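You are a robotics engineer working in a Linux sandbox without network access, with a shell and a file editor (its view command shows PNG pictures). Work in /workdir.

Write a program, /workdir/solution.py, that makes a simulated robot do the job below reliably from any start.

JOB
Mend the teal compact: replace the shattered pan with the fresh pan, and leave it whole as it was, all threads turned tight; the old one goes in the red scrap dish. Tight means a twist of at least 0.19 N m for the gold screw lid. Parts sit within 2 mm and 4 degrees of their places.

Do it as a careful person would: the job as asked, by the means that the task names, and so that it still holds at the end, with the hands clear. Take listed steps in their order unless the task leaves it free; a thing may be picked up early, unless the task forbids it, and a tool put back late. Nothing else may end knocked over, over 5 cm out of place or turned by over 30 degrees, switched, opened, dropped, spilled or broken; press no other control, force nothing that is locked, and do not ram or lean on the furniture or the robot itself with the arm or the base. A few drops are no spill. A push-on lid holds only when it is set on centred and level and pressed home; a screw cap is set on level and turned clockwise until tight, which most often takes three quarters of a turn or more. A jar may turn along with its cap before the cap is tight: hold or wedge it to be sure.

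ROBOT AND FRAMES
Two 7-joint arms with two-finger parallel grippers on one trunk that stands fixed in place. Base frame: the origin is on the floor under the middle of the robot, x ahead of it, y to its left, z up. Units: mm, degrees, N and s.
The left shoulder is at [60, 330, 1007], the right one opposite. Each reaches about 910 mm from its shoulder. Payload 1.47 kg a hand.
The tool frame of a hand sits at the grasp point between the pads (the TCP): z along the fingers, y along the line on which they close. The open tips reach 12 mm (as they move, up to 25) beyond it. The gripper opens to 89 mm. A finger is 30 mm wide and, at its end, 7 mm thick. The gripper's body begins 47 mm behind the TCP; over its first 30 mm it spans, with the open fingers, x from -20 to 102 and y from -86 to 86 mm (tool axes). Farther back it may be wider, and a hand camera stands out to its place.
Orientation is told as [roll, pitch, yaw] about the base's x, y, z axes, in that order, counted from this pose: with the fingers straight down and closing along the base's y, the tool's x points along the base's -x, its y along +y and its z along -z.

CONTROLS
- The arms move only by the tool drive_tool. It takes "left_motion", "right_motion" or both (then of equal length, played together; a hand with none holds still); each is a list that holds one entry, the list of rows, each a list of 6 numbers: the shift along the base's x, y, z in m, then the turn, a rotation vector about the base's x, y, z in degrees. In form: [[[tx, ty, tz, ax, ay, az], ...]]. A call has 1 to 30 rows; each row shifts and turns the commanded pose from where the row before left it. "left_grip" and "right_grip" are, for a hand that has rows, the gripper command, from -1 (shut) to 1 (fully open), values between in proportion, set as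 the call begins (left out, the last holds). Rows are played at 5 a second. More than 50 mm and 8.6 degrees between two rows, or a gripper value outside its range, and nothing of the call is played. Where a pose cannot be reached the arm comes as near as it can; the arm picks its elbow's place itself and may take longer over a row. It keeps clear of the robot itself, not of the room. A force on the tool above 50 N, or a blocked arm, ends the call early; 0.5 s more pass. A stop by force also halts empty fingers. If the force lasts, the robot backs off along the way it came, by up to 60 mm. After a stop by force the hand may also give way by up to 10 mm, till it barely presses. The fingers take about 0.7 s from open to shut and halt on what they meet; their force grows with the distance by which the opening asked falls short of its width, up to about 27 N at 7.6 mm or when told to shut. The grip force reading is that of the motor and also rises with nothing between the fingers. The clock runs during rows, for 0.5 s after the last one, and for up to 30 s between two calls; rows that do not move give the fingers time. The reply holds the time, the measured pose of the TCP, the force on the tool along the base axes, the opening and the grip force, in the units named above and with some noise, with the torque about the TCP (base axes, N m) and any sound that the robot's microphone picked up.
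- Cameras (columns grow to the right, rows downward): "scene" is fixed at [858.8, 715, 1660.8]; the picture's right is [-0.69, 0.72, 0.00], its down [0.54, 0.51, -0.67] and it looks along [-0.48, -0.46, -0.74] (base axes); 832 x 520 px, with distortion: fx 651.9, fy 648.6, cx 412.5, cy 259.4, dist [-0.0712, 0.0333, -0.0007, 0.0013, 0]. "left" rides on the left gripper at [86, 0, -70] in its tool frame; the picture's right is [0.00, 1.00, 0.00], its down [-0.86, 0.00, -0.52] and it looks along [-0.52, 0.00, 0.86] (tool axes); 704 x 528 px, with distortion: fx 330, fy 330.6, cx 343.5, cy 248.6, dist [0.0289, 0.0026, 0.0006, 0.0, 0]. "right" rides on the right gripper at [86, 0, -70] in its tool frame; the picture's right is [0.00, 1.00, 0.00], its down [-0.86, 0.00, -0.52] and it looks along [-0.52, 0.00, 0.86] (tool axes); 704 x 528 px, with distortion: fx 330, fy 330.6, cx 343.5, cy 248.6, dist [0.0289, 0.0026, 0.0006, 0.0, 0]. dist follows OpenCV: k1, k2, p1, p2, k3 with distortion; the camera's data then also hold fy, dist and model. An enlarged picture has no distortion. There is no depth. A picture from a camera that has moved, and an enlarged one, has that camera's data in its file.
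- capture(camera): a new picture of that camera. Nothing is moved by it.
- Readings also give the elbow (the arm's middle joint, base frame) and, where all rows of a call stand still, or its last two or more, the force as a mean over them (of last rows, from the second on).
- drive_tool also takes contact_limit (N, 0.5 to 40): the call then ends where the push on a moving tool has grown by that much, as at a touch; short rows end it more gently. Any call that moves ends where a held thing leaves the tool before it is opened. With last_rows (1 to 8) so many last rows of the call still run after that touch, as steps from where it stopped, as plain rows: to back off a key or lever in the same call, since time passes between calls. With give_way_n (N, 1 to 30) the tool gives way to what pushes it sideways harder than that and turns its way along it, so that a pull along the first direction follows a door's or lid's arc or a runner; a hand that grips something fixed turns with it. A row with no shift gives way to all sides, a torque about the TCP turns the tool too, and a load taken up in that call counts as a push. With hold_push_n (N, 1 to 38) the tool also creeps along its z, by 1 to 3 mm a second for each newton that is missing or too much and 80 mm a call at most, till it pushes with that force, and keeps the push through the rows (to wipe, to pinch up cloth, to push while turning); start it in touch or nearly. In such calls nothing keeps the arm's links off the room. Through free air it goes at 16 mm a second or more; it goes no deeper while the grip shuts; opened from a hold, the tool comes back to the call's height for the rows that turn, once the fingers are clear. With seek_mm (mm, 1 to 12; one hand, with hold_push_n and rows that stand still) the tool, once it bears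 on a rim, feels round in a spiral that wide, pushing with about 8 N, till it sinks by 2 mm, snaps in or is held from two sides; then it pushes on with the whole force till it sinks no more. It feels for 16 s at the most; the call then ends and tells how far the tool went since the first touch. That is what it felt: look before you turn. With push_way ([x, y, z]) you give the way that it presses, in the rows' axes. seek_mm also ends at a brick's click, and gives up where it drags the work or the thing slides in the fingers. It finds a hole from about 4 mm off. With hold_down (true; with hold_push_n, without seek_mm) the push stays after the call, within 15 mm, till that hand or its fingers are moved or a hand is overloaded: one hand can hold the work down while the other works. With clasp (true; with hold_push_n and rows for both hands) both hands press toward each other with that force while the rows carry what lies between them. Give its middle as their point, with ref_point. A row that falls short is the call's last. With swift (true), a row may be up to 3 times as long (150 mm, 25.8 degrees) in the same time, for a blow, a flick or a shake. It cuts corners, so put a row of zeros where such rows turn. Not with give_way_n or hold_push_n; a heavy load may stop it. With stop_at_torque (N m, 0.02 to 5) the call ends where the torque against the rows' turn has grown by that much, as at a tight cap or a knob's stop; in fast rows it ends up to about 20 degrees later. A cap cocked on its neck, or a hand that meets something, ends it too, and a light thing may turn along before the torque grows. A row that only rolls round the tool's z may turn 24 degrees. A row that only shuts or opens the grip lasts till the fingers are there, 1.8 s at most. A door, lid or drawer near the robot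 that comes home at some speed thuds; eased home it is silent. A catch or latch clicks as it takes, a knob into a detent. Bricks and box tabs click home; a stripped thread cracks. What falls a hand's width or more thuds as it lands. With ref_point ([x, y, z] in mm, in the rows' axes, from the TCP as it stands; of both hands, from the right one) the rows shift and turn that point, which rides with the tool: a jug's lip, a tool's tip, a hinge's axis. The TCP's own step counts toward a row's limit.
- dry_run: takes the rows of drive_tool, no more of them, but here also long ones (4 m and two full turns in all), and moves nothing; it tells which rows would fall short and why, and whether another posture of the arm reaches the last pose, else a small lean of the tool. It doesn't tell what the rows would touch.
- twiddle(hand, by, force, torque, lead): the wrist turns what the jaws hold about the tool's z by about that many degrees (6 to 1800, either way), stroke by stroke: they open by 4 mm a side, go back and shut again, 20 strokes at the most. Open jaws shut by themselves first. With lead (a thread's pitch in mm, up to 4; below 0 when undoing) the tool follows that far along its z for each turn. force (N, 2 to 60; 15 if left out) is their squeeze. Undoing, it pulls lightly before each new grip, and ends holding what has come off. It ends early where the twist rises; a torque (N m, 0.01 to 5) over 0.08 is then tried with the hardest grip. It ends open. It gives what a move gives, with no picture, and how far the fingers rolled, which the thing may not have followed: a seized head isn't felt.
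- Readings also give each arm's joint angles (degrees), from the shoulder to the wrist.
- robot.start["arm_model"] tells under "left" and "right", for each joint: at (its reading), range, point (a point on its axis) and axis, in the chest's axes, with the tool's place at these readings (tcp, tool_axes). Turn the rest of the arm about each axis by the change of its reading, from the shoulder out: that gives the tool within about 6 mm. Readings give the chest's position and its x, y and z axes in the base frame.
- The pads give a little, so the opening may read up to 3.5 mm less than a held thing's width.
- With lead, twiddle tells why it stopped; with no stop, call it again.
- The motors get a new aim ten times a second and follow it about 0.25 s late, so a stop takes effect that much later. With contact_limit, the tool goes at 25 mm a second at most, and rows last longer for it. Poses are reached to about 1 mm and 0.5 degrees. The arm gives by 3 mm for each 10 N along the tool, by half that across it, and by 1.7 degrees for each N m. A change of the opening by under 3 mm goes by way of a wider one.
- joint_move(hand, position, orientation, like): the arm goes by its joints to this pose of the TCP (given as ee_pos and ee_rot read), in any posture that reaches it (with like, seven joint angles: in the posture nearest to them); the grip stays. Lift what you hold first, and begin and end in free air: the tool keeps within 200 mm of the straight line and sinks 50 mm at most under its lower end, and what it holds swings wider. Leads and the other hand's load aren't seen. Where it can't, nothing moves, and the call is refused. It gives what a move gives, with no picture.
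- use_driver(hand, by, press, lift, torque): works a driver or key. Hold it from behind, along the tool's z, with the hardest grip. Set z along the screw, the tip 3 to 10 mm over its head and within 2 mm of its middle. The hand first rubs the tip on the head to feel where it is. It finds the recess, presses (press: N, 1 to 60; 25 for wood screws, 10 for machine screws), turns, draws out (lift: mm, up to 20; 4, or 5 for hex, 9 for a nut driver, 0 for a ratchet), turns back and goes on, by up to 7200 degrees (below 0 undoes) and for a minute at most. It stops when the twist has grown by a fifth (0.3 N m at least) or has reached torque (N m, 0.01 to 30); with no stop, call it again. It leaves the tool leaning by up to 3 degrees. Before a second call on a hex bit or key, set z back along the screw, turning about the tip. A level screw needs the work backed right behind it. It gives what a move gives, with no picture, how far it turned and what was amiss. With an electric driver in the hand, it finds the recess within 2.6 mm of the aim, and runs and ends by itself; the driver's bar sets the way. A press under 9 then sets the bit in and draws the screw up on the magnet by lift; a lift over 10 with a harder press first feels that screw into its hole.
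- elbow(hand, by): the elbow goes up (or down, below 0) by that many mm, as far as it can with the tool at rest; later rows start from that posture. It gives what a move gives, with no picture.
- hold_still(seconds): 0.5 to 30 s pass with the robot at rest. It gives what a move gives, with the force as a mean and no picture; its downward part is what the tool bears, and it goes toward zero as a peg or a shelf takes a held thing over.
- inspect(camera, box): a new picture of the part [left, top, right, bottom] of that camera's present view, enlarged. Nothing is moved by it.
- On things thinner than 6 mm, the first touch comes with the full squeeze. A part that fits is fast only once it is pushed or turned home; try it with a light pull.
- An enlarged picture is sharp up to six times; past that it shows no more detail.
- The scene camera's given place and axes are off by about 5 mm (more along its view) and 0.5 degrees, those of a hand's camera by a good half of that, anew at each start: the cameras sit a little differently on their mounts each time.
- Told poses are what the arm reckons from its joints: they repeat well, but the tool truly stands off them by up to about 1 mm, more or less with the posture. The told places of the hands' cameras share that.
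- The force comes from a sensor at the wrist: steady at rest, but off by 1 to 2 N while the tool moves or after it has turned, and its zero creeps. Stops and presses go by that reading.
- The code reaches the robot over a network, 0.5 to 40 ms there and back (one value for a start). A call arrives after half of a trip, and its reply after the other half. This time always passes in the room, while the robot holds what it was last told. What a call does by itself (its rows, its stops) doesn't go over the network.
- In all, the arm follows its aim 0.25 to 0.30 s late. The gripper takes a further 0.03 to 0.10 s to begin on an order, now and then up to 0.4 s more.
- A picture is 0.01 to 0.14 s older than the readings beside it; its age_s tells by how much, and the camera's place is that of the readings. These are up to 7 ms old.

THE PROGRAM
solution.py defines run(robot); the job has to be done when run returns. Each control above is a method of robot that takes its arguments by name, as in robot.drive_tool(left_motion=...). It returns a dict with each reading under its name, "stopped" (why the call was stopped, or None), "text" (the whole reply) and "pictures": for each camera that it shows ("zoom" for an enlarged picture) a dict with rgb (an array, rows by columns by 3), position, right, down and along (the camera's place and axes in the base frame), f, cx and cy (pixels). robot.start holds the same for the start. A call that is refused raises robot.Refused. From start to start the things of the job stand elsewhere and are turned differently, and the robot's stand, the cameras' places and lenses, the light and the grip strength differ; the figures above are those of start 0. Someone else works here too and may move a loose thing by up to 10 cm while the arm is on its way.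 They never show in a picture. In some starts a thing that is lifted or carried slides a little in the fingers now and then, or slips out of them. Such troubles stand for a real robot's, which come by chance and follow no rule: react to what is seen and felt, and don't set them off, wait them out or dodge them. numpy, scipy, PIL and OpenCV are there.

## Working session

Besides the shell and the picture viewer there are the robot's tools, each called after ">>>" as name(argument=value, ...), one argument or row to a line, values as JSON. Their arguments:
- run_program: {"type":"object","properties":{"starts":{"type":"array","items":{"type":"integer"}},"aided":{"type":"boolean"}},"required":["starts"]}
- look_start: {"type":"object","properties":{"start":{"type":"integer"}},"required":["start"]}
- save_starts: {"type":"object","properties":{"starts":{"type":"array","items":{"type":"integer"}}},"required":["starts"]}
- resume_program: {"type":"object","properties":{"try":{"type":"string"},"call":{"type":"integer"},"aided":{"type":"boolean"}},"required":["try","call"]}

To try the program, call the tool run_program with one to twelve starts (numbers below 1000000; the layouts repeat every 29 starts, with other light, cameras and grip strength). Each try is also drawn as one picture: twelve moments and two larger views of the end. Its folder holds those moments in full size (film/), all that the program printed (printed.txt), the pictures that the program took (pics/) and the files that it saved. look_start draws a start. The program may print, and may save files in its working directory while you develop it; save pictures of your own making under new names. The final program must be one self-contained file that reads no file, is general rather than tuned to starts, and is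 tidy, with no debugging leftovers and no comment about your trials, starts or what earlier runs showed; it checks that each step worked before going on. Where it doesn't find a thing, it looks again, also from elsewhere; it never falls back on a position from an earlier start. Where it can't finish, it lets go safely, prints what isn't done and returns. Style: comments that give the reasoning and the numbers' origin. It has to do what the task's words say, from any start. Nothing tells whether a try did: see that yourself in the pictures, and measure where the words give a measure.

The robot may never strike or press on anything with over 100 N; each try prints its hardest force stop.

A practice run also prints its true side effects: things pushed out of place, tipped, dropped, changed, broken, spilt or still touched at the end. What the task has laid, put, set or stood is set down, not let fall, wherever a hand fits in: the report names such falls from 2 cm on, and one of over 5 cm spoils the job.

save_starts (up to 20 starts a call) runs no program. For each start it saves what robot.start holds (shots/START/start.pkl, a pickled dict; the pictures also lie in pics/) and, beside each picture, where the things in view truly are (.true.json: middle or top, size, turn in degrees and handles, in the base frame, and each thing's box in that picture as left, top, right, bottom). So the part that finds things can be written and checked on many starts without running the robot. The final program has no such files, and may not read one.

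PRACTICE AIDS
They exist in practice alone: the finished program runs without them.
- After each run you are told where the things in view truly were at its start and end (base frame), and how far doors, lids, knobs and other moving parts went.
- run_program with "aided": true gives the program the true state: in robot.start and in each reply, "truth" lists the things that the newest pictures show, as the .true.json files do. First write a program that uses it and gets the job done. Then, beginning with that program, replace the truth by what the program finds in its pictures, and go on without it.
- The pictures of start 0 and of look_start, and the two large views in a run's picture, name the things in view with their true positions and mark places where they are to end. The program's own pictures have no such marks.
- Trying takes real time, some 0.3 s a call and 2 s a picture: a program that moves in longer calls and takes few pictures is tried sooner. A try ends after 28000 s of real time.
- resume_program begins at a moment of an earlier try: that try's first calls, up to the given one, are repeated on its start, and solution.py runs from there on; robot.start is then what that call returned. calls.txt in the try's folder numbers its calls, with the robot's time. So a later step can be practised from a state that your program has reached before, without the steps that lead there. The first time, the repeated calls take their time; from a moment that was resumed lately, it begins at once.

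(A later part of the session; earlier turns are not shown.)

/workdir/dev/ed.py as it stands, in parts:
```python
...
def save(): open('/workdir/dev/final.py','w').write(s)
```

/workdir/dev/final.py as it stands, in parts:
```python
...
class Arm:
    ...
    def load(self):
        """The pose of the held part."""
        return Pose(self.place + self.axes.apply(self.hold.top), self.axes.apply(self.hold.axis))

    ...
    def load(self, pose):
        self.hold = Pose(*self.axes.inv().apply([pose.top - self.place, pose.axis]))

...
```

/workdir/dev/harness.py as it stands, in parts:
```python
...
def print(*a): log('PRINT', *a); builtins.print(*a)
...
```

>>> resume_program(
  try="044_start610005",
  call=156,
  aided=true,
)

```text
start 610005: the program ran to its end; ended at 194 s after 1 calls; force stops 0; side effects: compact screw lid is still touched; picture: runs/051_start610005/film.png
truly, at the start (base frame, mm): fresh pan middle [628.0, 165.0, 780.0], turned -90.0 degrees; gold screw lid middle [628.0, 50.0, 786.0], turned -90.0 degrees; shattered pan middle [628.0, 50.0, 784.0], turned -90.0 degrees; scrap dish top [616.0, -75.0, 772.0], turned -90.0 degrees; small work board middle [588.0, 50.0, 767.0], turned -90.0 degrees; red scrap dish middle [616.0, -75.0, 776.0], turned -90.0 degrees; teal compact middle [628.0, 50.0, 775.0], turned -90.0 degrees
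truly, at the end (base frame, mm): fresh pan middle [629.0, 49.0, 784.0], turned -88.0 degrees; gold screw lid middle [629.0, 49.0, 787.0], turned -124.0 degrees; shattered pan middle [616.0, -76.0, 777.0], turned -89.0 degrees; scrap dish top [616.0, -75.0, 772.0], turned -90.0 degrees; teal compact middle [629.0, 49.0, 775.0], turned -90.0 degrees; small work board middle [588.0, 50.0, 767.0], turned -90.0 degrees; red scrap dish middle [616.0, -75.0, 776.0], turned -90.0 degrees; peach highlighter pan middle [792.0, 4.0, 771.0], turned -87.0 degrees; copper highlighter pan middle [823.0, 6.0, 771.0], turned -87.0 degrees; highlighter palette middle [838.0, 6.0, 770.0], turned -87.0 degrees; ribbed hand towel middle [848.0, 50.0, 763.0], its own corners [[705.0, 223.0, 763.0], [715.0, -126.0, 763.0], [974.0, -138.0, 763.0], [970.0, 233.0, 763.0]], 100% lying open; sticky note middle [816.0, -66.0, 773.0], its own corners [[778.0, -31.0, 774.0], [781.0, -104.0, 772.0], [854.0, -101.0, 772.0], [851.0, -27.0, 774.0]], 100% lying open; lipstick cap middle [835.0, 135.0, 775.0], turned 86.0 degrees; bronze highlighter pan middle [853.0, 8.0, 771.0], turned -87.0 degrees; palette lid middle [841.0, -58.0, 770.0], turned to 180.0 degrees (shut 0.0, open 180.0); silicone applicator brush middle [842.0, 169.0, 769.0], turned 0.0 degrees
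truly, parts that move: palette lid turns from 0 (shut) to 180 (open) degrees: 180 at the start, 180 to 180 on the way, 180 at the end
{'name': 'fresh pan', 'centre': [629.0, 49.0, 784.0], 'size': [44.0, 44.0, 10.0], 'yaw': -88.0, 'tilt': 0, 'foot_top_z': [779.0, 789.0]}
{'name': 'gold screw lid', 'centre': [629.0, 49.0, 787.0], 'size': [57.0, 57.0, 14.0], 'yaw': -124.0, 'tilt': 0, 'foot_top_z': [780.0, 794.0]}
{'name': 'teal compact', 'centre': [629.0, 49.0, 775.0], 'size': [64.0, 64.0, 14.0], 'yaw': -90.0, 'tilt': 0, 'foot_top_z': [768.0, 782.0]}
```

>>> resume_program(
  try="044_start610005",
  call=162,
  aided=true,
)

```text
start 610005: the program ran to its end; ended at 206 s after 1 calls; force stops 0; side effects: compact screw lid is still touched; picture: runs/052_start610005/film.png
truly, at the start (base frame, mm): fresh pan middle [628.0, 165.0, 780.0], turned -90.0 degrees; gold screw lid middle [628.0, 50.0, 786.0], turned -90.0 degrees; shattered pan middle [628.0, 50.0, 784.0], turned -90.0 degrees; scrap dish top [616.0, -75.0, 772.0], turned -90.0 degrees; small work board middle [588.0, 50.0, 767.0], turned -90.0 degrees; red scrap dish middle [616.0, -75.0, 776.0], turned -90.0 degrees; teal compact middle [628.0, 50.0, 775.0], turned -90.0 degrees
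truly, at the end (base frame, mm): fresh pan middle [629.0, 49.0, 784.0], turned -88.0 degrees; gold screw lid middle [628.0, 49.0, 786.0], turned 106.0 degrees; shattered pan middle [616.0, -76.0, 777.0], turned -90.0 degrees; scrap dish top [616.0, -75.0, 772.0], turned -90.0 degrees; teal compact middle [628.0, 49.0, 775.0], turned -90.0 degrees; small work board middle [588.0, 50.0, 767.0], turned -90.0 degrees; red scrap dish middle [616.0, -75.0, 776.0], turned -90.0 degrees; peach highlighter pan middle [792.0, 4.0, 771.0], turned -87.0 degrees; copper highlighter pan middle [823.0, 6.0, 771.0], turned -87.0 degrees; highlighter palette middle [838.0, 6.0, 770.0], turned -87.0 degrees; ribbed hand towel middle [848.0, 50.0, 763.0], its own corners [[705.0, 223.0, 763.0], [715.0, -126.0, 763.0], [974.0, -138.0, 763.0], [970.0, 233.0, 763.0]], 100% lying open; sticky note middle [816.0, -66.0, 773.0], its own corners [[778.0, -31.0, 774.0], [781.0, -104.0, 772.0], [854.0, -101.0, 772.0], [851.0, -27.0, 774.0]], 100% lying open; lipstick cap middle [835.0, 135.0, 775.0], turned 86.0 degrees; bronze highlighter pan middle [853.0, 8.0, 771.0], turned -87.0 degrees; silicone applicator brush middle [842.0, 169.0, 769.0], turned 0.0 degrees; palette lid middle [841.0, -58.0, 770.0], turned to 180.0 degrees (shut 0.0, open 180.0)
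truly, parts that move: palette lid turns from 0 (shut) to 180 (open) degrees: 180 at the start, 180 to 180 on the way, 180 at the end
{'name': 'fresh pan', 'centre': [629.0, 49.0, 784.0], 'size': [44.0, 44.0, 10.0], 'yaw': -88.0, 'tilt': 0, 'foot_top_z': [779.0, 789.0]}
{'name': 'gold screw lid', 'centre': [628.0, 49.0, 786.0], 'size': [57.0, 57.0, 14.0], 'yaw': 106.0, 'tilt': 0, 'foot_top_z': [779.0, 793.0]}
{'name': 'teal compact', 'centre': [628.0, 49.0, 775.0], 'size': [64.0, 64.0, 14.0], 'yaw': -90.0, 'tilt': 0, 'foot_top_z': [768.0, 782.0]}
```

```bash
cd /workdir; cp dev/final.py solution.py; cmp solution.py runs/044_start610005/solution.py && echo restored
```

```text
restored
```

```bash
cd /workdir; cat > solution.py <<'E'
def run(robot):
    r = robot.capture(camera='left')
    for t in r.get('truth', []):
        if any(k in t['name'] for k in ('fresh', 'gold', 'teal')):
            print(t)
    r = robot.hold_still(seconds=0.5)
    print(r['left_ft_force'], r['left_torque'], r['left_finger_gap'], r['left_ee_pos'])
E
```

```text
(no output)
```

>>> resume_program(
  try="044_start610005",
  call=170,
  aided=true,
)

```text
start 610005: the program ran to its end; ended at 213 s after 2 calls; force stops 0; side effects: none; picture: runs/053_start610005/film.png
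truly, at the start (base frame, mm): fresh pan middle [628.0, 165.0, 780.0], turned -90.0 degrees; gold screw lid middle [628.0, 50.0, 786.0], turned -90.0 degrees; shattered pan middle [628.0, 50.0, 784.0], turned -90.0 degrees; scrap dish top [616.0, -75.0, 772.0], turned -90.0 degrees; small work board middle [588.0, 50.0, 767.0], turned -90.0 degrees; red scrap dish middle [616.0, -75.0, 776.0], turned -90.0 degrees; teal compact middle [628.0, 50.0, 775.0], turned -90.0 degrees
truly, at the end (base frame, mm): fresh pan middle [629.0, 50.0, 784.0], turned -89.0 degrees; gold screw lid middle [628.0, 50.0, 786.0], turned 97.0 degrees; shattered pan middle [616.0, -76.0, 777.0], turned -90.0 degrees; scrap dish top [616.0, -75.0, 772.0], turned -90.0 degrees; teal compact middle [628.0, 50.0, 775.0], turned -91.0 degrees; small work board middle [588.0, 50.0, 767.0], turned -90.0 degrees; red scrap dish middle [616.0, -75.0, 776.0], turned -90.0 degrees; peach highlighter pan middle [792.0, 4.0, 771.0], turned -87.0 degrees; copper highlighter pan middle [823.0, 6.0, 771.0], turned -87.0 degrees; highlighter palette middle [838.0, 6.0, 770.0], turned -87.0 degrees; sticky note middle [816.0, -66.0, 773.0], its own corners [[778.0, -31.0, 774.0], [781.0, -104.0, 772.0], [854.0, -101.0, 772.0], [851.0, -27.0, 774.0]], 100% lying open; ribbed hand towel middle [848.0, 50.0, 763.0], its own corners [[705.0, 223.0, 763.0], [715.0, -126.0, 763.0], [974.0, -138.0, 763.0], [970.0, 233.0, 763.0]], 100% lying open; lipstick cap middle [835.0, 135.0, 775.0], turned 86.0 degrees; bronze highlighter pan middle [853.0, 8.0, 771.0], turned -87.0 degrees; silicone applicator brush middle [842.0, 169.0, 769.0], turned 0.0 degrees; palette lid middle [841.0, -58.0, 770.0], turned to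 180.0 degrees (shut 0.0, open 180.0)
truly, parts that move: palette lid turns from 0 (shut) to 180 (open) degrees: 180 at the start, 180 to 180 on the way, 180 at the end
{'name': 'fresh pan', 'centre': [629.0, 50.0, 784.0], 'size': [44.0, 44.0, 10.0], 'yaw': -89.0, 'tilt': 0, 'foot_top_z': [779.0, 789.0]}
{'name': 'gold screw lid', 'centre': [628.0, 50.0, 786.0], 'size': [57.0, 57.0, 14.0], 'yaw': 97.0, 'tilt': 0, 'foot_top_z': [779.0, 793.0]}
{'name': 'teal compact', 'centre': [628.0, 50.0, 775.0], 'size': [64.0, 64.0, 14.0], 'yaw': -91.0, 'tilt': 0, 'foot_top_z': [768.0, 782.0]}
[0.3, -0.1, 0.1] [0.01, 0.04, 0.0] 70.4 [628.4, 51.0, 828.4]
```

>>> resume_program(
  try="044_start610005",
  call=171,
  aided=true,
)

```text
start 610005: the program ran to its end; ended at 214 s after 2 calls; force stops 0; side effects: none; picture: runs/054_start610005/film.png
truly, at the start (base frame, mm): fresh pan middle [628.0, 165.0, 780.0], turned -90.0 degrees; gold screw lid middle [628.0, 50.0, 786.0], turned -90.0 degrees; shattered pan middle [628.0, 50.0, 784.0], turned -90.0 degrees; scrap dish top [616.0, -75.0, 772.0], turned -90.0 degrees; small work board middle [588.0, 50.0, 767.0], turned -90.0 degrees; red scrap dish middle [616.0, -75.0, 776.0], turned -90.0 degrees; teal compact middle [628.0, 50.0, 775.0], turned -90.0 degrees
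truly, at the end (base frame, mm): fresh pan middle [629.0, 50.0, 784.0], turned -89.0 degrees; gold screw lid middle [628.0, 50.0, 786.0], turned 97.0 degrees; shattered pan middle [616.0, -76.0, 777.0], turned -90.0 degrees; scrap dish top [616.0, -75.0, 772.0], turned -90.0 degrees; teal compact middle [628.0, 50.0, 775.0], turned -91.0 degrees; small work board middle [588.0, 50.0, 767.0], turned -90.0 degrees; red scrap dish middle [616.0, -75.0, 776.0], turned -90.0 degrees; peach highlighter pan middle [792.0, 4.0, 771.0], turned -87.0 degrees; copper highlighter pan middle [823.0, 6.0, 771.0], turned -87.0 degrees; highlighter palette middle [838.0, 6.0, 770.0], turned -87.0 degrees; sticky note middle [816.0, -66.0, 773.0], its own corners [[778.0, -31.0, 774.0], [781.0, -104.0, 772.0], [854.0, -101.0, 772.0], [851.0, -27.0, 774.0]], 100% lying open; ribbed hand towel middle [848.0, 50.0, 763.0], its own corners [[705.0, 223.0, 763.0], [715.0, -126.0, 763.0], [974.0, -138.0, 763.0], [970.0, 233.0, 763.0]], 100% lying open; lipstick cap middle [835.0, 135.0, 775.0], turned 86.0 degrees; bronze highlighter pan middle [853.0, 8.0, 771.0], turned -87.0 degrees; silicone applicator brush middle [842.0, 169.0, 769.0], turned 0.0 degrees; palette lid middle [841.0, -58.0, 770.0], turned to 180.0 degrees (shut 0.0, open 180.0)
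truly, parts that move: palette lid turns from 0 (shut) to 180 (open) degrees: 180 at the start, 180 to 180 on the way, 180 at the end
{'name': 'fresh pan', 'centre': [629.0, 50.0, 784.0], 'size': [44.0, 44.0, 10.0], 'yaw': -89.0, 'tilt': 0, 'foot_top_z': [779.0, 789.0]}
{'name': 'gold screw lid', 'centre': [628.0, 50.0, 786.0], 'size': [57.0, 57.0, 14.0], 'yaw': 97.0, 'tilt': 0, 'foot_top_z': [779.0, 793.0]}
{'name': 'teal compact', 'centre': [628.0, 50.0, 775.0], 'size': [64.0, 64.0, 14.0], 'yaw': -91.0, 'tilt': 0, 'foot_top_z': [768.0, 782.0]}
[0.3, -0.3, 0.1] [0.03, 0.04, 0.0] 70.1 [627.9, 51.2, 838.3]
```

```bash
cd /workdir; cp dev/final.py solution.py; cmp solution.py runs/044_start610005/solution.py && echo restored
```

```text
restored
```

```bash
cd /workdir; cmp solution.py dev/final.py && echo final in place; python3 -c "print([s%29 for s in (610001,610012)], [s%29 for s in (702316,715482,728903,741267,759034,773851,804429,836170,862745,907318,943662,988207)])"
```

```text
final in place
[15, 26] [23, 23, 17, 27, 17, 15, 27, 13, 24, 24, 2, 3]
```

>>> run_program(
  starts=[702316,715482,728903,741267,759034,773851,804429,836170,862745,907318,943662,988207],
)

```text
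start 702316: the program ran to its end; ended at 224 s after 183 calls; force stops 0; side effects: none; picture: runs/055_start702316/film.png
truly, at the start (base frame, mm): fresh pan middle [628.0, 165.0, 780.0], turned -90.0 degrees; gold screw lid middle [628.0, 50.0, 786.0], turned -90.0 degrees; shattered pan middle [628.0, 50.0, 784.0], turned -90.0 degrees; scrap dish top [616.0, -75.0, 772.0], turned -90.0 degrees; red scrap dish middle [616.0, -75.0, 776.0], turned -90.0 degrees; small work board middle [588.0, 50.0, 767.0], turned -90.0 degrees; teal compact middle [628.0, 50.0, 775.0], turned -90.0 degrees; peach highlighter pan middle [792.0, 4.0, 771.0], turned -87.0 degrees
truly, at the end (base frame, mm): fresh pan middle [629.0, 50.0, 784.0], turned -91.0 degrees; gold screw lid middle [628.0, 50.0, 786.0], turned 117.0 degrees; shattered pan middle [618.0, -75.0, 777.0], turned -89.0 degrees; scrap dish top [616.0, -75.0, 772.0], turned -90.0 degrees; red scrap dish middle [616.0, -75.0, 776.0], turned -90.0 degrees; small work board middle [588.0, 50.0, 767.0], turned -90.0 degrees; teal compact middle [628.0, 50.0, 775.0], turned -91.0 degrees
truly, parts that move: palette lid turns from 0 (shut) to 180 (open) degrees: 180 at the start, 180 to 180 on the way, 180 at the end
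The compact is mended; its lid was tightened with 0.30 N m.

start 715482: the program ran to its end; ended at 232 s after 191 calls; force stops 0; side effects: none; picture: runs/055_start715482/film.png
truly, at the start (base frame, mm): fresh pan middle [628.0, 165.0, 780.0], turned -90.0 degrees; gold screw lid middle [628.0, 50.0, 786.0], turned -90.0 degrees; shattered pan middle [628.0, 50.0, 784.0], turned -90.0 degrees; scrap dish top [616.0, -75.0, 772.0], turned -90.0 degrees; red scrap dish middle [616.0, -75.0, 776.0], turned -90.0 degrees; small work board middle [588.0, 50.0, 767.0], turned -90.0 degrees; teal compact middle [628.0, 50.0, 775.0], turned -90.0 degrees
truly, at the end (base frame, mm): fresh pan middle [629.0, 50.0, 784.0], turned -93.0 degrees; gold screw lid middle [629.0, 50.0, 786.0], turned 80.0 degrees; shattered pan middle [597.0, -53.0, 777.0], turned -89.0 degrees; scrap dish top [617.0, -75.0, 772.0], turned -90.0 degrees; red scrap dish middle [617.0, -75.0, 776.0], turned -90.0 degrees; small work board middle [589.0, 50.0, 767.0], turned -90.0 degrees; teal compact middle [629.0, 50.0, 775.0], turned -91.0 degrees
truly, parts that move: palette lid turns from 0 (shut) to 180 (open) degrees: 180 at the start, 180 to 180 on the way, 180 at the end
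The compact is mended; its lid was tightened with 0.29 N m.

start 728903: the program ran to its end; ended at 224 s after 181 calls; force stops 0; side effects: none; picture: runs/055_start728903/film.png
truly, at the start (base frame, mm): fresh pan middle [678.0, 115.0, 780.0], turned -90.0 degrees; gold screw lid middle [678.0, 0.0, 786.0], turned -90.0 degrees; shattered pan middle [678.0, 0.0, 784.0], turned -90.0 degrees; scrap dish top [666.0, -125.0, 772.0], turned -90.0 degrees; red scrap dish middle [666.0, -125.0, 776.0], turned -90.0 degrees; small work board middle [638.0, 0.0, 767.0], turned -90.0 degrees; teal compact middle [678.0, 0.0, 775.0], turned -90.0 degrees
truly, at the end (base frame, mm): fresh pan middle [679.0, -1.0, 784.0], turned -90.0 degrees; gold screw lid middle [679.0, 0.0, 786.0], turned 118.0 degrees; shattered pan middle [668.0, -128.0, 777.0], turned -90.0 degrees; scrap dish top [667.0, -125.0, 772.0], turned -90.0 degrees; red scrap dish middle [667.0, -125.0, 776.0], turned -90.0 degrees
truly, parts that move: palette lid turns from 0 (shut) to 180 (open) degrees: 180 at the start, 180 to 180 on the way, 180 at the end
The compact is mended; its lid was tightened with 0.29 N m.

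start 741267: the program ran to its end; ended at 222 s after 182 calls; force stops 0; side effects: none; picture: runs/055_start741267/film.png
truly, at the start (base frame, mm): fresh pan middle [628.0, 115.0, 780.0], turned -90.0 degrees; gold screw lid middle [628.0, 0.0, 786.0], turned -90.0 degrees; shattered pan middle [628.0, 0.0, 784.0], turned -90.0 degrees; scrap dish top [616.0, -125.0, 772.0], turned -90.0 degrees; small work board middle [588.0, 0.0, 767.0], turned -90.0 degrees; red scrap dish middle [616.0, -125.0, 776.0], turned -90.0 degrees; teal compact middle [628.0, 0.0, 775.0], turned -90.0 degrees
truly, at the end (base frame, mm): fresh pan middle [627.0, 0.0, 784.0], turned -92.0 degrees; gold screw lid middle [627.0, 0.0, 786.0], turned 101.0 degrees; shattered pan middle [617.0, -126.0, 777.0], turned -90.0 degrees; scrap dish top [616.0, -125.0, 772.0], turned -90.0 degrees; red scrap dish middle [616.0, -125.0, 776.0], turned -90.0 degrees; small work board middle [587.0, 0.0, 767.0], turned -90.0 degrees
truly, parts that move: palette lid turns from 0 (shut) to 180 (open) degrees: 180 at the start, 180 to 180 on the way, 180 at the end
The compact is mended; its lid was tightened with 0.29 N m.

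start 759034: the program ran to its end; ended at 230 s after 183 calls; force stops 0; side effects: none; picture: runs/055_start759034/film.png
truly, at the start (base frame, mm): fresh pan middle [678.0, 115.0, 780.0], turned -90.0 degrees; gold screw lid middle [678.0, 0.0, 786.0], turned -90.0 degrees; shattered pan middle [678.0, 0.0, 784.0], turned -90.0 degrees; scrap dish top [666.0, -125.0, 772.0], turned -90.0 degrees; red scrap dish middle [666.0, -125.0, 776.0], turned -90.0 degrees; small work board middle [638.0, 0.0, 767.0], turned -90.0 degrees; teal compact middle [678.0, 0.0, 775.0], turned -90.0 degrees
truly, at the end (base frame, mm): fresh pan middle [679.0, 0.0, 784.0], turned -92.0 degrees; gold screw lid middle [679.0, 0.0, 786.0], turned 91.0 degrees; shattered pan middle [668.0, -126.0, 777.0], turned -89.0 degrees; scrap dish top [667.0, -125.0, 772.0], turned -90.0 degrees; red scrap dish middle [667.0, -125.0, 776.0], turned -90.0 degrees
truly, parts that move: palette lid turns from 0 (shut) to 180 (open) degrees: 180 at the start, 180 to 180 on the way, 180 at the end
The compact is mended; its lid was tightened with 0.30 N m.

start 773851: the program ran to its end; ended at 219 s after 180 calls; force stops 0; side effects: none; picture: runs/055_start773851/film.png
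truly, at the start (base frame, mm): fresh pan middle [628.0, 165.0, 780.0], turned -90.0 degrees; gold screw lid middle [628.0, 50.0, 786.0], turned -90.0 degrees; shattered pan middle [628.0, 50.0, 784.0], turned -90.0 degrees; scrap dish top [616.0, -75.0, 772.0], turned -90.0 degrees; small work board middle [588.0, 50.0, 767.0], turned -90.0 degrees; teal compact middle [628.0, 50.0, 775.0], turned -90.0 degrees; red scrap dish middle [616.0, -75.0, 776.0], turned -90.0 degrees
truly, at the end (base frame, mm): fresh pan middle [628.0, 50.0, 784.0], turned -91.0 degrees; gold screw lid middle [628.0, 50.0, 786.0], turned 106.0 degrees; shattered pan middle [615.0, -76.0, 777.0], turned -89.0 degrees; scrap dish top [616.0, -75.0, 772.0], turned -90.0 degrees; red scrap dish middle [616.0, -75.0, 776.0], turned -90.0 degrees; small work board middle [588.0, 50.0, 767.0], turned -90.0 degrees; teal compact middle [628.0, 50.0, 775.0], turned -91.0 degrees
truly, parts that move: palette lid turns from 0 (shut) to 180 (open) degrees: 180 at the start, 180 to 180 on the way, 180 at the end
The compact is mended; its lid was tightened with 0.28 N m.

start 804429: the program ran to its end; ended at 236 s after 193 calls; force stops 0; side effects: none; picture: runs/055_start804429/film.png
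truly, at the start (base frame, mm): fresh pan middle [628.0, 115.0, 780.0], turned -90.0 degrees; gold screw lid middle [628.0, 0.0, 786.0], turned -90.0 degrees; shattered pan middle [628.0, 0.0, 784.0], turned -90.0 degrees; scrap dish top [616.0, -125.0, 772.0], turned -90.0 degrees; small work board middle [588.0, 0.0, 767.0], turned -90.0 degrees; teal compact middle [628.0, 0.0, 775.0], turned -90.0 degrees; red scrap dish middle [616.0, -125.0, 776.0], turned -90.0 degrees
truly, at the end (base frame, mm): fresh pan middle [628.0, 0.0, 784.0], turned -89.0 degrees; gold screw lid middle [628.0, 0.0, 786.0], turned 131.0 degrees; shattered pan middle [617.0, -126.0, 777.0], turned -89.0 degrees; scrap dish top [616.0, -125.0, 772.0], turned -90.0 degrees; red scrap dish middle [616.0, -125.0, 776.0], turned -90.0 degrees; small work board middle [588.0, 0.0, 767.0], turned -90.0 degrees
truly, parts that move: palette lid turns from 0 (shut) to 180 (open) degrees: 180 at the start, 180 to 180 on the way, 180 at the end
The compact is mended; its lid was tightened with 0.28 N m.

start 836170: the program ran to its end; ended at 233 s after 186 calls; force stops 0; side effects: none; picture: runs/055_start836170/film.png
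truly, at the start (base frame, mm): fresh pan middle [678.0, 65.0, 780.0], turned -90.0 degrees; gold screw lid middle [678.0, -50.0, 786.0], turned -90.0 degrees; shattered pan middle [678.0, -50.0, 784.0], turned -90.0 degrees; scrap dish top [666.0, -175.0, 772.0], turned -90.0 degrees; red scrap dish middle [666.0, -175.0, 776.0], turned -90.0 degrees; small work board middle [638.0, -50.0, 767.0], turned -90.0 degrees; teal compact middle [678.0, -50.0, 775.0], turned -90.0 degrees
truly, at the end (base frame, mm): fresh pan middle [678.0, -50.0, 784.0], turned -91.0 degrees; gold screw lid middle [678.0, -50.0, 786.0], turned 165.0 degrees; shattered pan middle [668.0, -176.0, 777.0], turned -89.0 degrees; scrap dish top [666.0, -175.0, 772.0], turned -90.0 degrees; red scrap dish middle [666.0, -175.0, 776.0], turned -90.0 degrees; small work board middle [638.0, -50.0, 767.0], turned -90.0 degrees; teal compact middle [678.0, -50.0, 775.0], turned -91.0 degrees
truly, parts that move: palette lid turns from 0 (shut) to 180 (open) degrees: 180 at the start, 180 to 180 on the way, 180 at the end
The compact is mended; its lid was tightened with 0.29 N m.

start 862745: the program ran to its end; ended at 239 s after 189 calls; force stops 0; side effects: none; picture: runs/055_start862745/film.png
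truly, at the start (base frame, mm): fresh pan middle [628.0, 115.0, 780.0], turned -90.0 degrees; gold screw lid middle [628.0, 0.0, 786.0], turned -90.0 degrees; shattered pan middle [628.0, 0.0, 784.0], turned -90.0 degrees; scrap dish top [616.0, -125.0, 772.0], turned -90.0 degrees; red scrap dish middle [616.0, -125.0, 776.0], turned -90.0 degrees; paper towel middle [823.0, -305.0, 761.0], its own corners [[802.0, -227.0, 764.0], [747.0, -333.0, 760.0], [845.0, -383.0, 760.0], [899.0, -277.0, 761.0]], 100% lying open; pan tamper middle [850.0, -445.0, 789.0], turned -75.0 degrees; sticky note middle [816.0, -116.0, 773.0], its own corners [[778.0, -81.0, 774.0], [781.0, -154.0, 772.0], [854.0, -151.0, 772.0], [851.0, -77.0, 774.0]], 100% lying open; teal compact middle [628.0, 0.0, 775.0], turned -90.0 degrees; small work board middle [588.0, 0.0, 767.0], turned -90.0 degrees; palette lid middle [841.0, -108.0, 770.0], turned to 180.0 degrees (shut 0.0, open 180.0); peach highlighter pan middle [792.0, -46.0, 771.0], turned -87.0 degrees; sticky note middle [868.0, -113.0, 773.0], its own corners [[829.0, -79.0, 774.0], [833.0, -152.0, 772.0], [907.0, -147.0, 772.0], [902.0, -74.0, 775.0]], 100% lying open; copper highlighter pan middle [823.0, -44.0, 771.0], turned -87.0 degrees
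truly, at the end (base frame, mm): fresh pan middle [629.0, 0.0, 784.0], turned -92.0 degrees; gold screw lid middle [628.0, 0.0, 786.0], turned 147.0 degrees; shattered pan middle [620.0, -127.0, 777.0], turned -89.0 degrees; scrap dish top [616.0, -125.0, 772.0], turned -90.0 degrees; red scrap dish middle [616.0, -125.0, 776.0], turned -90.0 degrees; small work board middle [588.0, 0.0, 767.0], turned -90.0 degrees
truly, parts that move: palette lid turns from 0 (shut) to 180 (open) degrees: 180 at the start, 180 to 180 on the way, 180 at the end
The compact is mended; its lid was tightened with 0.31 N m.

start 907318: the program ran to its end; ended at 224 s after 183 calls; force stops 0; side effects: none; picture: runs/055_start907318/film.png
truly, at the start (base frame, mm): fresh pan middle [628.0, 115.0, 780.0], turned -90.0 degrees; gold screw lid middle [628.0, 0.0, 786.0], turned -90.0 degrees; shattered pan middle [628.0, 0.0, 784.0], turned -90.0 degrees; scrap dish top [616.0, -125.0, 772.0], turned -90.0 degrees; small work board middle [588.0, 0.0, 767.0], turned -90.0 degrees; red scrap dish middle [616.0, -125.0, 776.0], turned -90.0 degrees
truly, at the end (base frame, mm): fresh pan middle [629.0, 0.0, 784.0], turned -91.0 degrees; gold screw lid middle [628.0, 0.0, 786.0], turned 94.0 degrees; shattered pan middle [617.0, -126.0, 777.0], turned -89.0 degrees; scrap dish top [616.0, -125.0, 772.0], turned -90.0 degrees; red scrap dish middle [616.0, -125.0, 776.0], turned -90.0 degrees; small work board middle [588.0, 0.0, 767.0], turned -90.0 degrees
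truly, parts that move: palette lid turns from 0 (shut) to 180 (open) degrees: 180 at the start, 180 to 180 on the way, 180 at the end
The compact is mended; its lid was tightened with 0.28 N m.

start 943662: the program ran to its end; ended at 194 s after 158 calls; force stops 0; side effects: none; picture: runs/055_start943662/film.png
truly, at the start (base frame, mm): fresh pan middle [628.0, 65.0, 780.0], turned -90.0 degrees; gold screw lid middle [628.0, -50.0, 786.0], turned -90.0 degrees; shattered pan middle [628.0, -50.0, 784.0], turned -90.0 degrees; scrap dish top [616.0, -175.0, 772.0], turned -90.0 degrees; red scrap dish middle [616.0, -175.0, 776.0], turned -90.0 degrees; small work board middle [588.0, -50.0, 767.0], turned -90.0 degrees; teal compact middle [628.0, -50.0, 775.0], turned -90.0 degrees; sticky note middle [816.0, -166.0, 773.0], its own corners [[778.0, -131.0, 774.0], [781.0, -204.0, 772.0], [854.0, -201.0, 772.0], [851.0, -127.0, 774.0]], 100% lying open; peach highlighter pan middle [792.0, -96.0, 771.0], turned -87.0 degrees
truly, at the end (base frame, mm): fresh pan middle [627.0, -51.0, 784.0], turned -92.0 degrees; gold screw lid middle [627.0, -51.0, 786.0], turned 168.0 degrees; shattered pan middle [616.0, -175.0, 777.0], turned -90.0 degrees; scrap dish top [616.0, -176.0, 772.0], turned -90.0 degrees; red scrap dish middle [616.0, -176.0, 776.0], turned -90.0 degrees; small work board middle [587.0, -51.0, 767.0], turned -90.0 degrees; teal compact middle [627.0, -51.0, 775.0], turned -91.0 degrees
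truly, parts that move: palette lid turns from 0 (shut) to 180 (open) degrees: 180 at the start, 180 to 180 on the way, 180 at the end
The compact is mended; its lid was tightened with 0.30 N m.

start 988207: the program ran to its end; ended at 218 s after 182 calls; force stops 0; side effects: none; picture: runs/055_start988207/film.png
truly, at the start (base frame, mm): fresh pan middle [628.0, 165.0, 780.0], turned -90.0 degrees; gold screw lid middle [628.0, 50.0, 786.0], turned -90.0 degrees; shattered pan middle [628.0, 50.0, 784.0], turned -90.0 degrees; scrap dish top [616.0, -75.0, 772.0], turned -90.0 degrees; red scrap dish middle [616.0, -75.0, 776.0], turned -90.0 degrees; small work board middle [588.0, 50.0, 767.0], turned -90.0 degrees; teal compact middle [628.0, 50.0, 775.0], turned -90.0 degrees
truly, at the end (base frame, mm): fresh pan middle [628.0, 50.0, 784.0], turned -91.0 degrees; gold screw lid middle [629.0, 50.0, 786.0], turned 93.0 degrees; shattered pan middle [617.0, -73.0, 777.0], turned -90.0 degrees; scrap dish top [617.0, -75.0, 772.0], turned -90.0 degrees; red scrap dish middle [617.0, -75.0, 776.0], turned -90.0 degrees; small work board middle [589.0, 50.0, 767.0], turned -90.0 degrees; teal compact middle [629.0, 50.0, 775.0], turned -91.0 degrees
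truly, parts that move: palette lid turns from 0 (shut) to 180 (open) degrees: 180 at the start, 180 to 180 on the way, 180 at the end
The compact is mended; its lid was tightened with 0.28 N m.
```

```bash
cd /workdir/runs; for d in 044_start610003 055_start715482 055_start804429 055_start862745 055_start836170; do echo "== $d"; cat $d/printed.txt; python3 - $d <<'E'
import json,glob,math,sys
out=[]
for f in sorted(glob.glob(sys.argv[1]+'/pics/*.json')):
    d=json.load(open(f)); n=f.split('/')[-1][:-5]
    if 'zoom' in f: out[-1]+='z'; continue
    r=d['right']
    out.append('%s(%d,%d,%d;%d)'%(n,*d['position'],math.degrees(math.atan2(r[1],r[0]))))
print(' '.join(out[3:]))
E
done
```

```text
== 044_start610003
The compact is mended; its lid was tightened with 0.28 N m.
006_right(666,-125,1073;-89)zzz 012_right(665,-13,1071;-90)z 015_right(639,73,902;28)z 019_right(754,38,899;-61)z 022_right(719,-79,900;-152)z 032_right(677,0,1068;-90) 034_right(678,0,1083;-89)zz 039_right(691,-85,903;-171)z 043_right(678,0,1081;-89)z 046_right(691,-86,904;-172)z 067_right(614,57,887;47)z 070_right(569,1,887;47) 072_right(525,41,887;47)z 084_right(524,41,892;47)z 088_right(666,-123,1077;-89) 090_right(699,-83,899;-166)z 100_right(671,-151,891;-166) 102_right(686,-209,891;-166)z 112_right(685,-210,892;-166)z 114_right(685,-210,892;-166)z 120_left(720,74,906;-27)z 122_left(719,74,903;-28)z 124_left(719,74,903;-28)z 126_left(719,74,903;-28)z 130_left(753,-41,902;-118)z 133_left(638,-77,903;151)z 143_left(671,27,894;175)z 152_left(677,-28,892;176)z 155_left(671,-86,893;176)z 165_left(672,-87,900;176)z 168_left(673,0,894;-78)z 177_left(704,3,889;-78)z 180_left(675,82,888;1)z 215_left(694,83,907;-9)z 218_left(666,-127,1076;-89)z 220_left(665,-126,1077;-90)z
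== 055_start715482
The compact is mended; its lid was tightened with 0.29 N m.
005_right(602,-72,1081;-89)z 009_right(582,120,896;33)z 013_right(701,98,895;-56)z 016_right(677,-19,896;-146)z 026_right(627,49,1069;-90) 028_right(628,51,1082;-89)zz 033_right(648,-34,904;-166)z 053_right(560,100,888;53)z 056_right(516,49,887;53) 058_right(469,83,888;53)z 070_right(469,84,893;53)z 074_right(603,-75,1076;-90) 076_right(656,-31,900;-161)z 085_right(625,-99,891;-161) 088_right(644,-156,891;-161)z 098_right(645,-156,893;-161)z 100_right(645,-156,893;-161)z 106_left(667,127,904;-26)z 108_left(667,127,904;-26)z 110_left(667,127,904;-26)z 113_left(667,127,904;-26)z 116_left(706,12,904;-116)z 120_left(591,-27,904;153)z 129_left(626,79,893;178)z 138_left(629,24,891;178)z 141_left(628,-34,890;179)z 151_left(628,-36,900;179)z 155_left(623,54,892;-76)z 164_left(655,56,888;-77)z 167_left(623,137,887;4)z 204_left(647,135,906;-11)z 207_left(617,-75,1076;-90)zz 212_left(690,-123,894;-125)z 215_left(667,-102,892;-125)z 217_left(667,-102,892;-125)z
== 055_start804429
The compact is mended; its lid was tightened with 0.28 N m.
005_right(623,-122,1056;-90)z 009_right(584,73,901;30)z 013_right(703,41,900;-60)z 016_right(670,-74,898;-149)z 026_right(627,0,1068;-90) 028_right(628,0,1082;-90)zz 033_right(643,-84,904;-169)z 053_right(561,54,887;49)z 056_right(521,-14,887;49) 058_right(476,22,887;49)z 070_right(475,24,893;49)z 074_right(623,-123,1076;-90) 076_right(651,-82,899;-164)zzz 082_right(627,0,1082;-90)zz 086_right(651,-82,899;-164)z 096_right(622,-150,892;-164) 098_right(637,-210,891;-164)z 108_right(637,-209,893;-164)z 110_right(637,-209,893;-164)z 116_left(671,74,903;-30)z 118_left(671,74,903;-30)z 120_left(671,74,903;-30)z 122_left(671,74,903;-30)z 126_left(702,-41,902;-120)z 130_left(584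,-72,904;149)z 139_left(619,30,893;174)z 148_left(625,-24,891;174)z 151_left(620,-84,891;174)z 161_left(621,-84,899;174)z 165_left(625,-41,893;-96)z 168_left(607,7,892;-134)z 177_left(646,-16,888;-133)z 180_left(628,86,887;0)z 214_left(642,85,906;-10)z 217_left(615,-125,1075;-89)z 219_left(615,-125,1076;-89)z
== 055_start862745
The compact is mended; its lid was tightened with 0.31 N m.
005_right(616,-122,1072;-90)z 009_right(584,72,902;30)z 013_right(705,41,902;-60)z 016_right(671,-75,902;-149)z 026_right(627,1,1069;-89) 028_right(627,0,1082;-89)z 032_right(644,-83,903;-169)z 052_right(561,54,887;50)z 055_right(554,90,886;50) 057_right(506,129,886;50)z 068_right(508,130,892;50)z 072_right(616,-123,1077;-90) 074_right(651,-81,899;-164)z 083_right(625,-151,890;-164) 086_right(641,-210,891;-164)z 096_right(641,-209,892;-164)z 098_right(641,-210,892;-164)z 103_right(568,61,898;45)zz 108_right(629,0,1082;-90)z 114_left(670,75,903;-30)z 116_left(671,75,904;-30)z 118_left(671,75,904;-30)z 120_left(671,75,904;-30)z 124_left(703,-41,905;-119)z 127_left(585,-73,903;149)z 137_left(599,36,895;159)z 146_left(620,-24,892;159)z 149_left(600,-79,892;159)z 159_left(598,-80,903;159)z 162_left(623,2,893;-146)z 171_left(644,-21,889;-146)z 175_left(629,84,889;0)z 210_left(649,83,908;-14)z 213_left(618,-126,1078;-90)z 215_left(619,-125,1077;-90)z
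== 055_start836170
The compact is mended; its lid was tightened with 0.29 N m.
005_right(659,-173,1076;-90)z 009_right(646,28,908;24)z 012_right(761,-13,906;-65)z 016_right(717,-128,907;-155)z 025_right(678,-50,1067;-90) 028_right(677,-50,1083;-90)zz 032_right(685,-135,903;-175)z 053_right(616,12,887;44)z 056_right(582,18,888;44) 058_right(539,58,887;44)z 070_right(539,59,893;44)z 074_right(657,-173,1076;-90) 076_right(692,-134,901;-170)z 085_right(671,-200,891;-170) 088_right(681,-259,891;-170)z 098_right(681,-260,892;-170)z 100_right(681,-260,892;-170)z 106_left(710,30,902;-31)z 108_left(710,29,904;-31)z 110_left(710,29,904;-31)z 113_left(710,29,904;-31)z 116_left(740,-88,907;-121)z 120_left(621,-117,905;148)z 129_left(748,27,899;-117)z 138_left(697,-61,898;-117)z 141_left(751,-89,898;-117)z 151_left(745,-92,906;-121)z 157_right(676,-44,893;-118)z 166_right(701,-63,887;-118)z 170_right(608,0,888;54)z 206_right(624,17,905;38)z 209_right(666,-174,1076;-90)z 211_right(666,-174,1076;-90)z
```

View /workdir/runs/055_start715482/film.png

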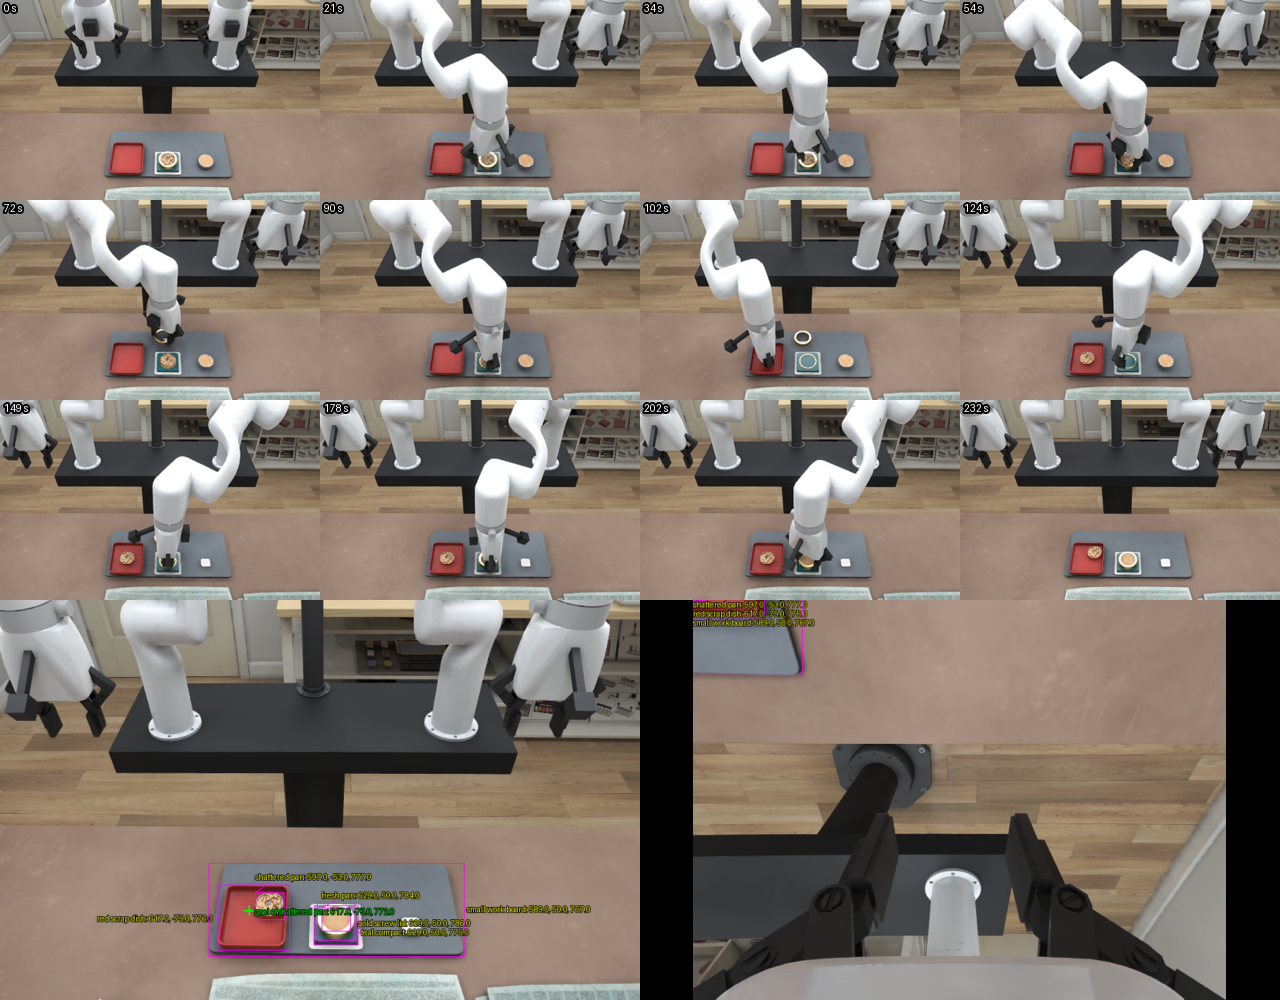

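```bash
cd /workdir/runs/055_start715482; ls pics | grep png | tail -12 | tr '\n' ' '; tail -16 calls.txt | tr '\n' ';'; python3 - <<'E'
from PIL import Image
import glob
fs=[f for f in sorted(glob.glob('pics/*.png')) if int(f[5:8])>=207][:6]
print(fs)
W=Image.new('RGB',(528*3,396*2))
for i,f in enumerate(fs): W.paste(Image.open(f).resize((528,396)),(528*(i%3),396*(i//3)))
W.save('/workdir/dev/m715482.png')
E
```

```text
168_zoom.png 204_left.png 205_zoom.png 207_left.png 208_zoom.png 209_zoom.png 212_left.png 213_zoom.png 215_left.png 216_zoom.png 217_left.png 218_zoom.png 176 218.0 s capture;177 218.2 s inspect;178 221.2 s drive_tool;179 221.2 s capture;180 221.4 s inspect;181 221.7 s inspect;182 225.2 s drive_tool;183 225.3 s capture;184 225.5 s inspect;185 227.4 s drive_tool;186 227.4 s capture;187 227.7 s inspect;188 228.0 s capture;189 228.0 s inspect;190 229.0 s drive_tool;191 231.6 s drive_tool;['pics/207_left.png', 'pics/208_zoom.png', 'pics/209_zoom.png', 'pics/212_left.png', 'pics/213_zoom.png', 'pics/215_left.png']
```

View /workdir/dev/m715482.png

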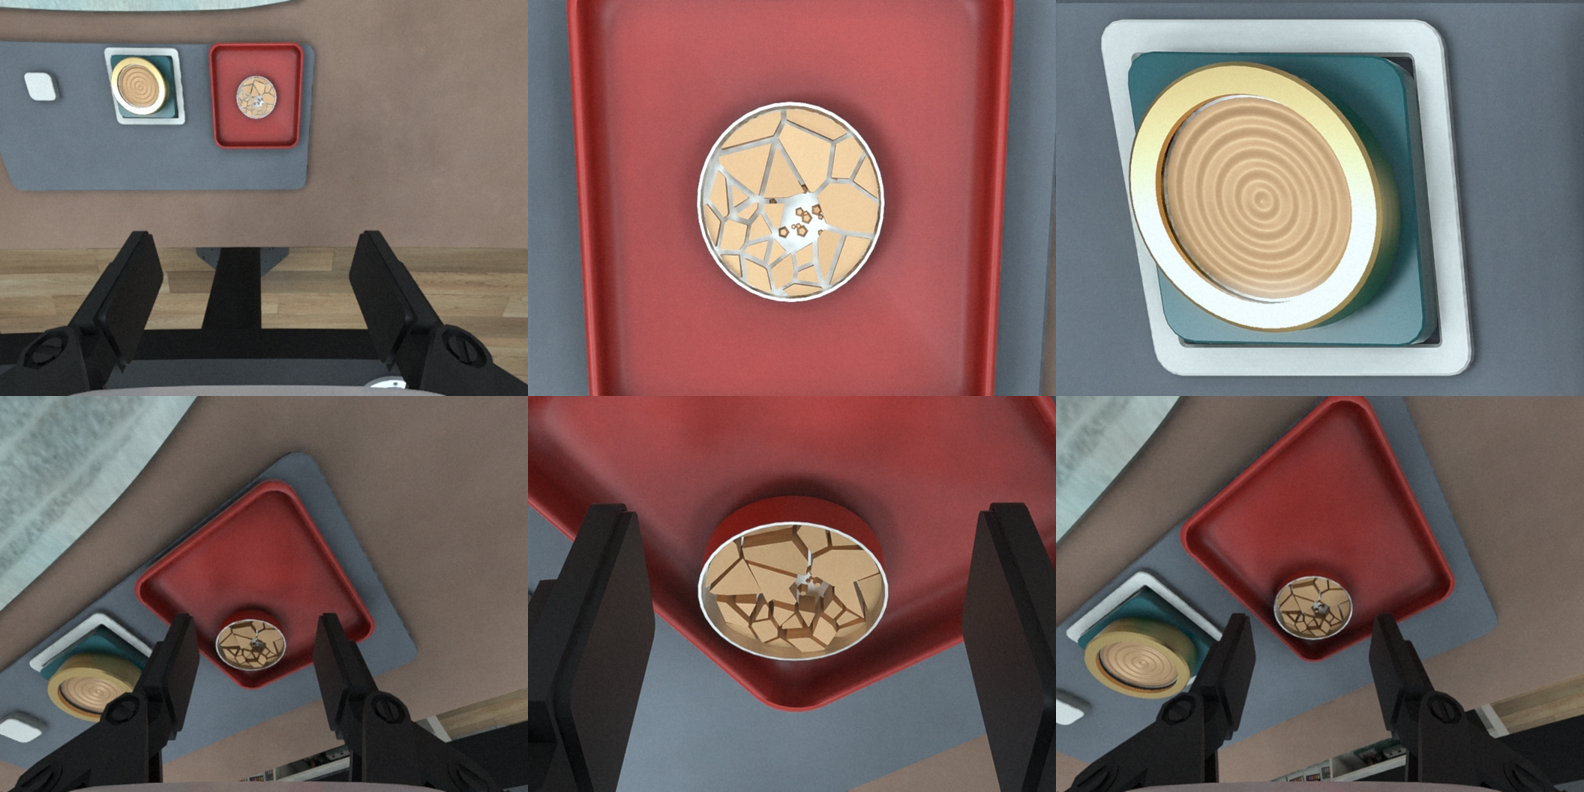

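```bash
cd /workdir/runs; python3 - <<'E'
from PIL import Image
fs=['055_start862745/pics/028_right.png','055_start862745/pics/029_zoom.png','055_start862745/pics/103_right.png','055_start862745/pics/104_zoom.png','055_start862745/pics/105_zoom.png','055_start862745/pics/109_zoom.png',
'055_start804429/pics/077_zoom.png','055_start804429/pics/087_zoom.png','044_start610003/pics/040_zoom.png']
W=Image.new('RGB',(528*3,396*3))
for i,f in enumerate(fs): W.paste(Image.open(f).resize((528,396)),(528*(i%3),396*(i//3)))
W.save('/workdir/dev/m862745.png')
E
```

```text
(no output)
```

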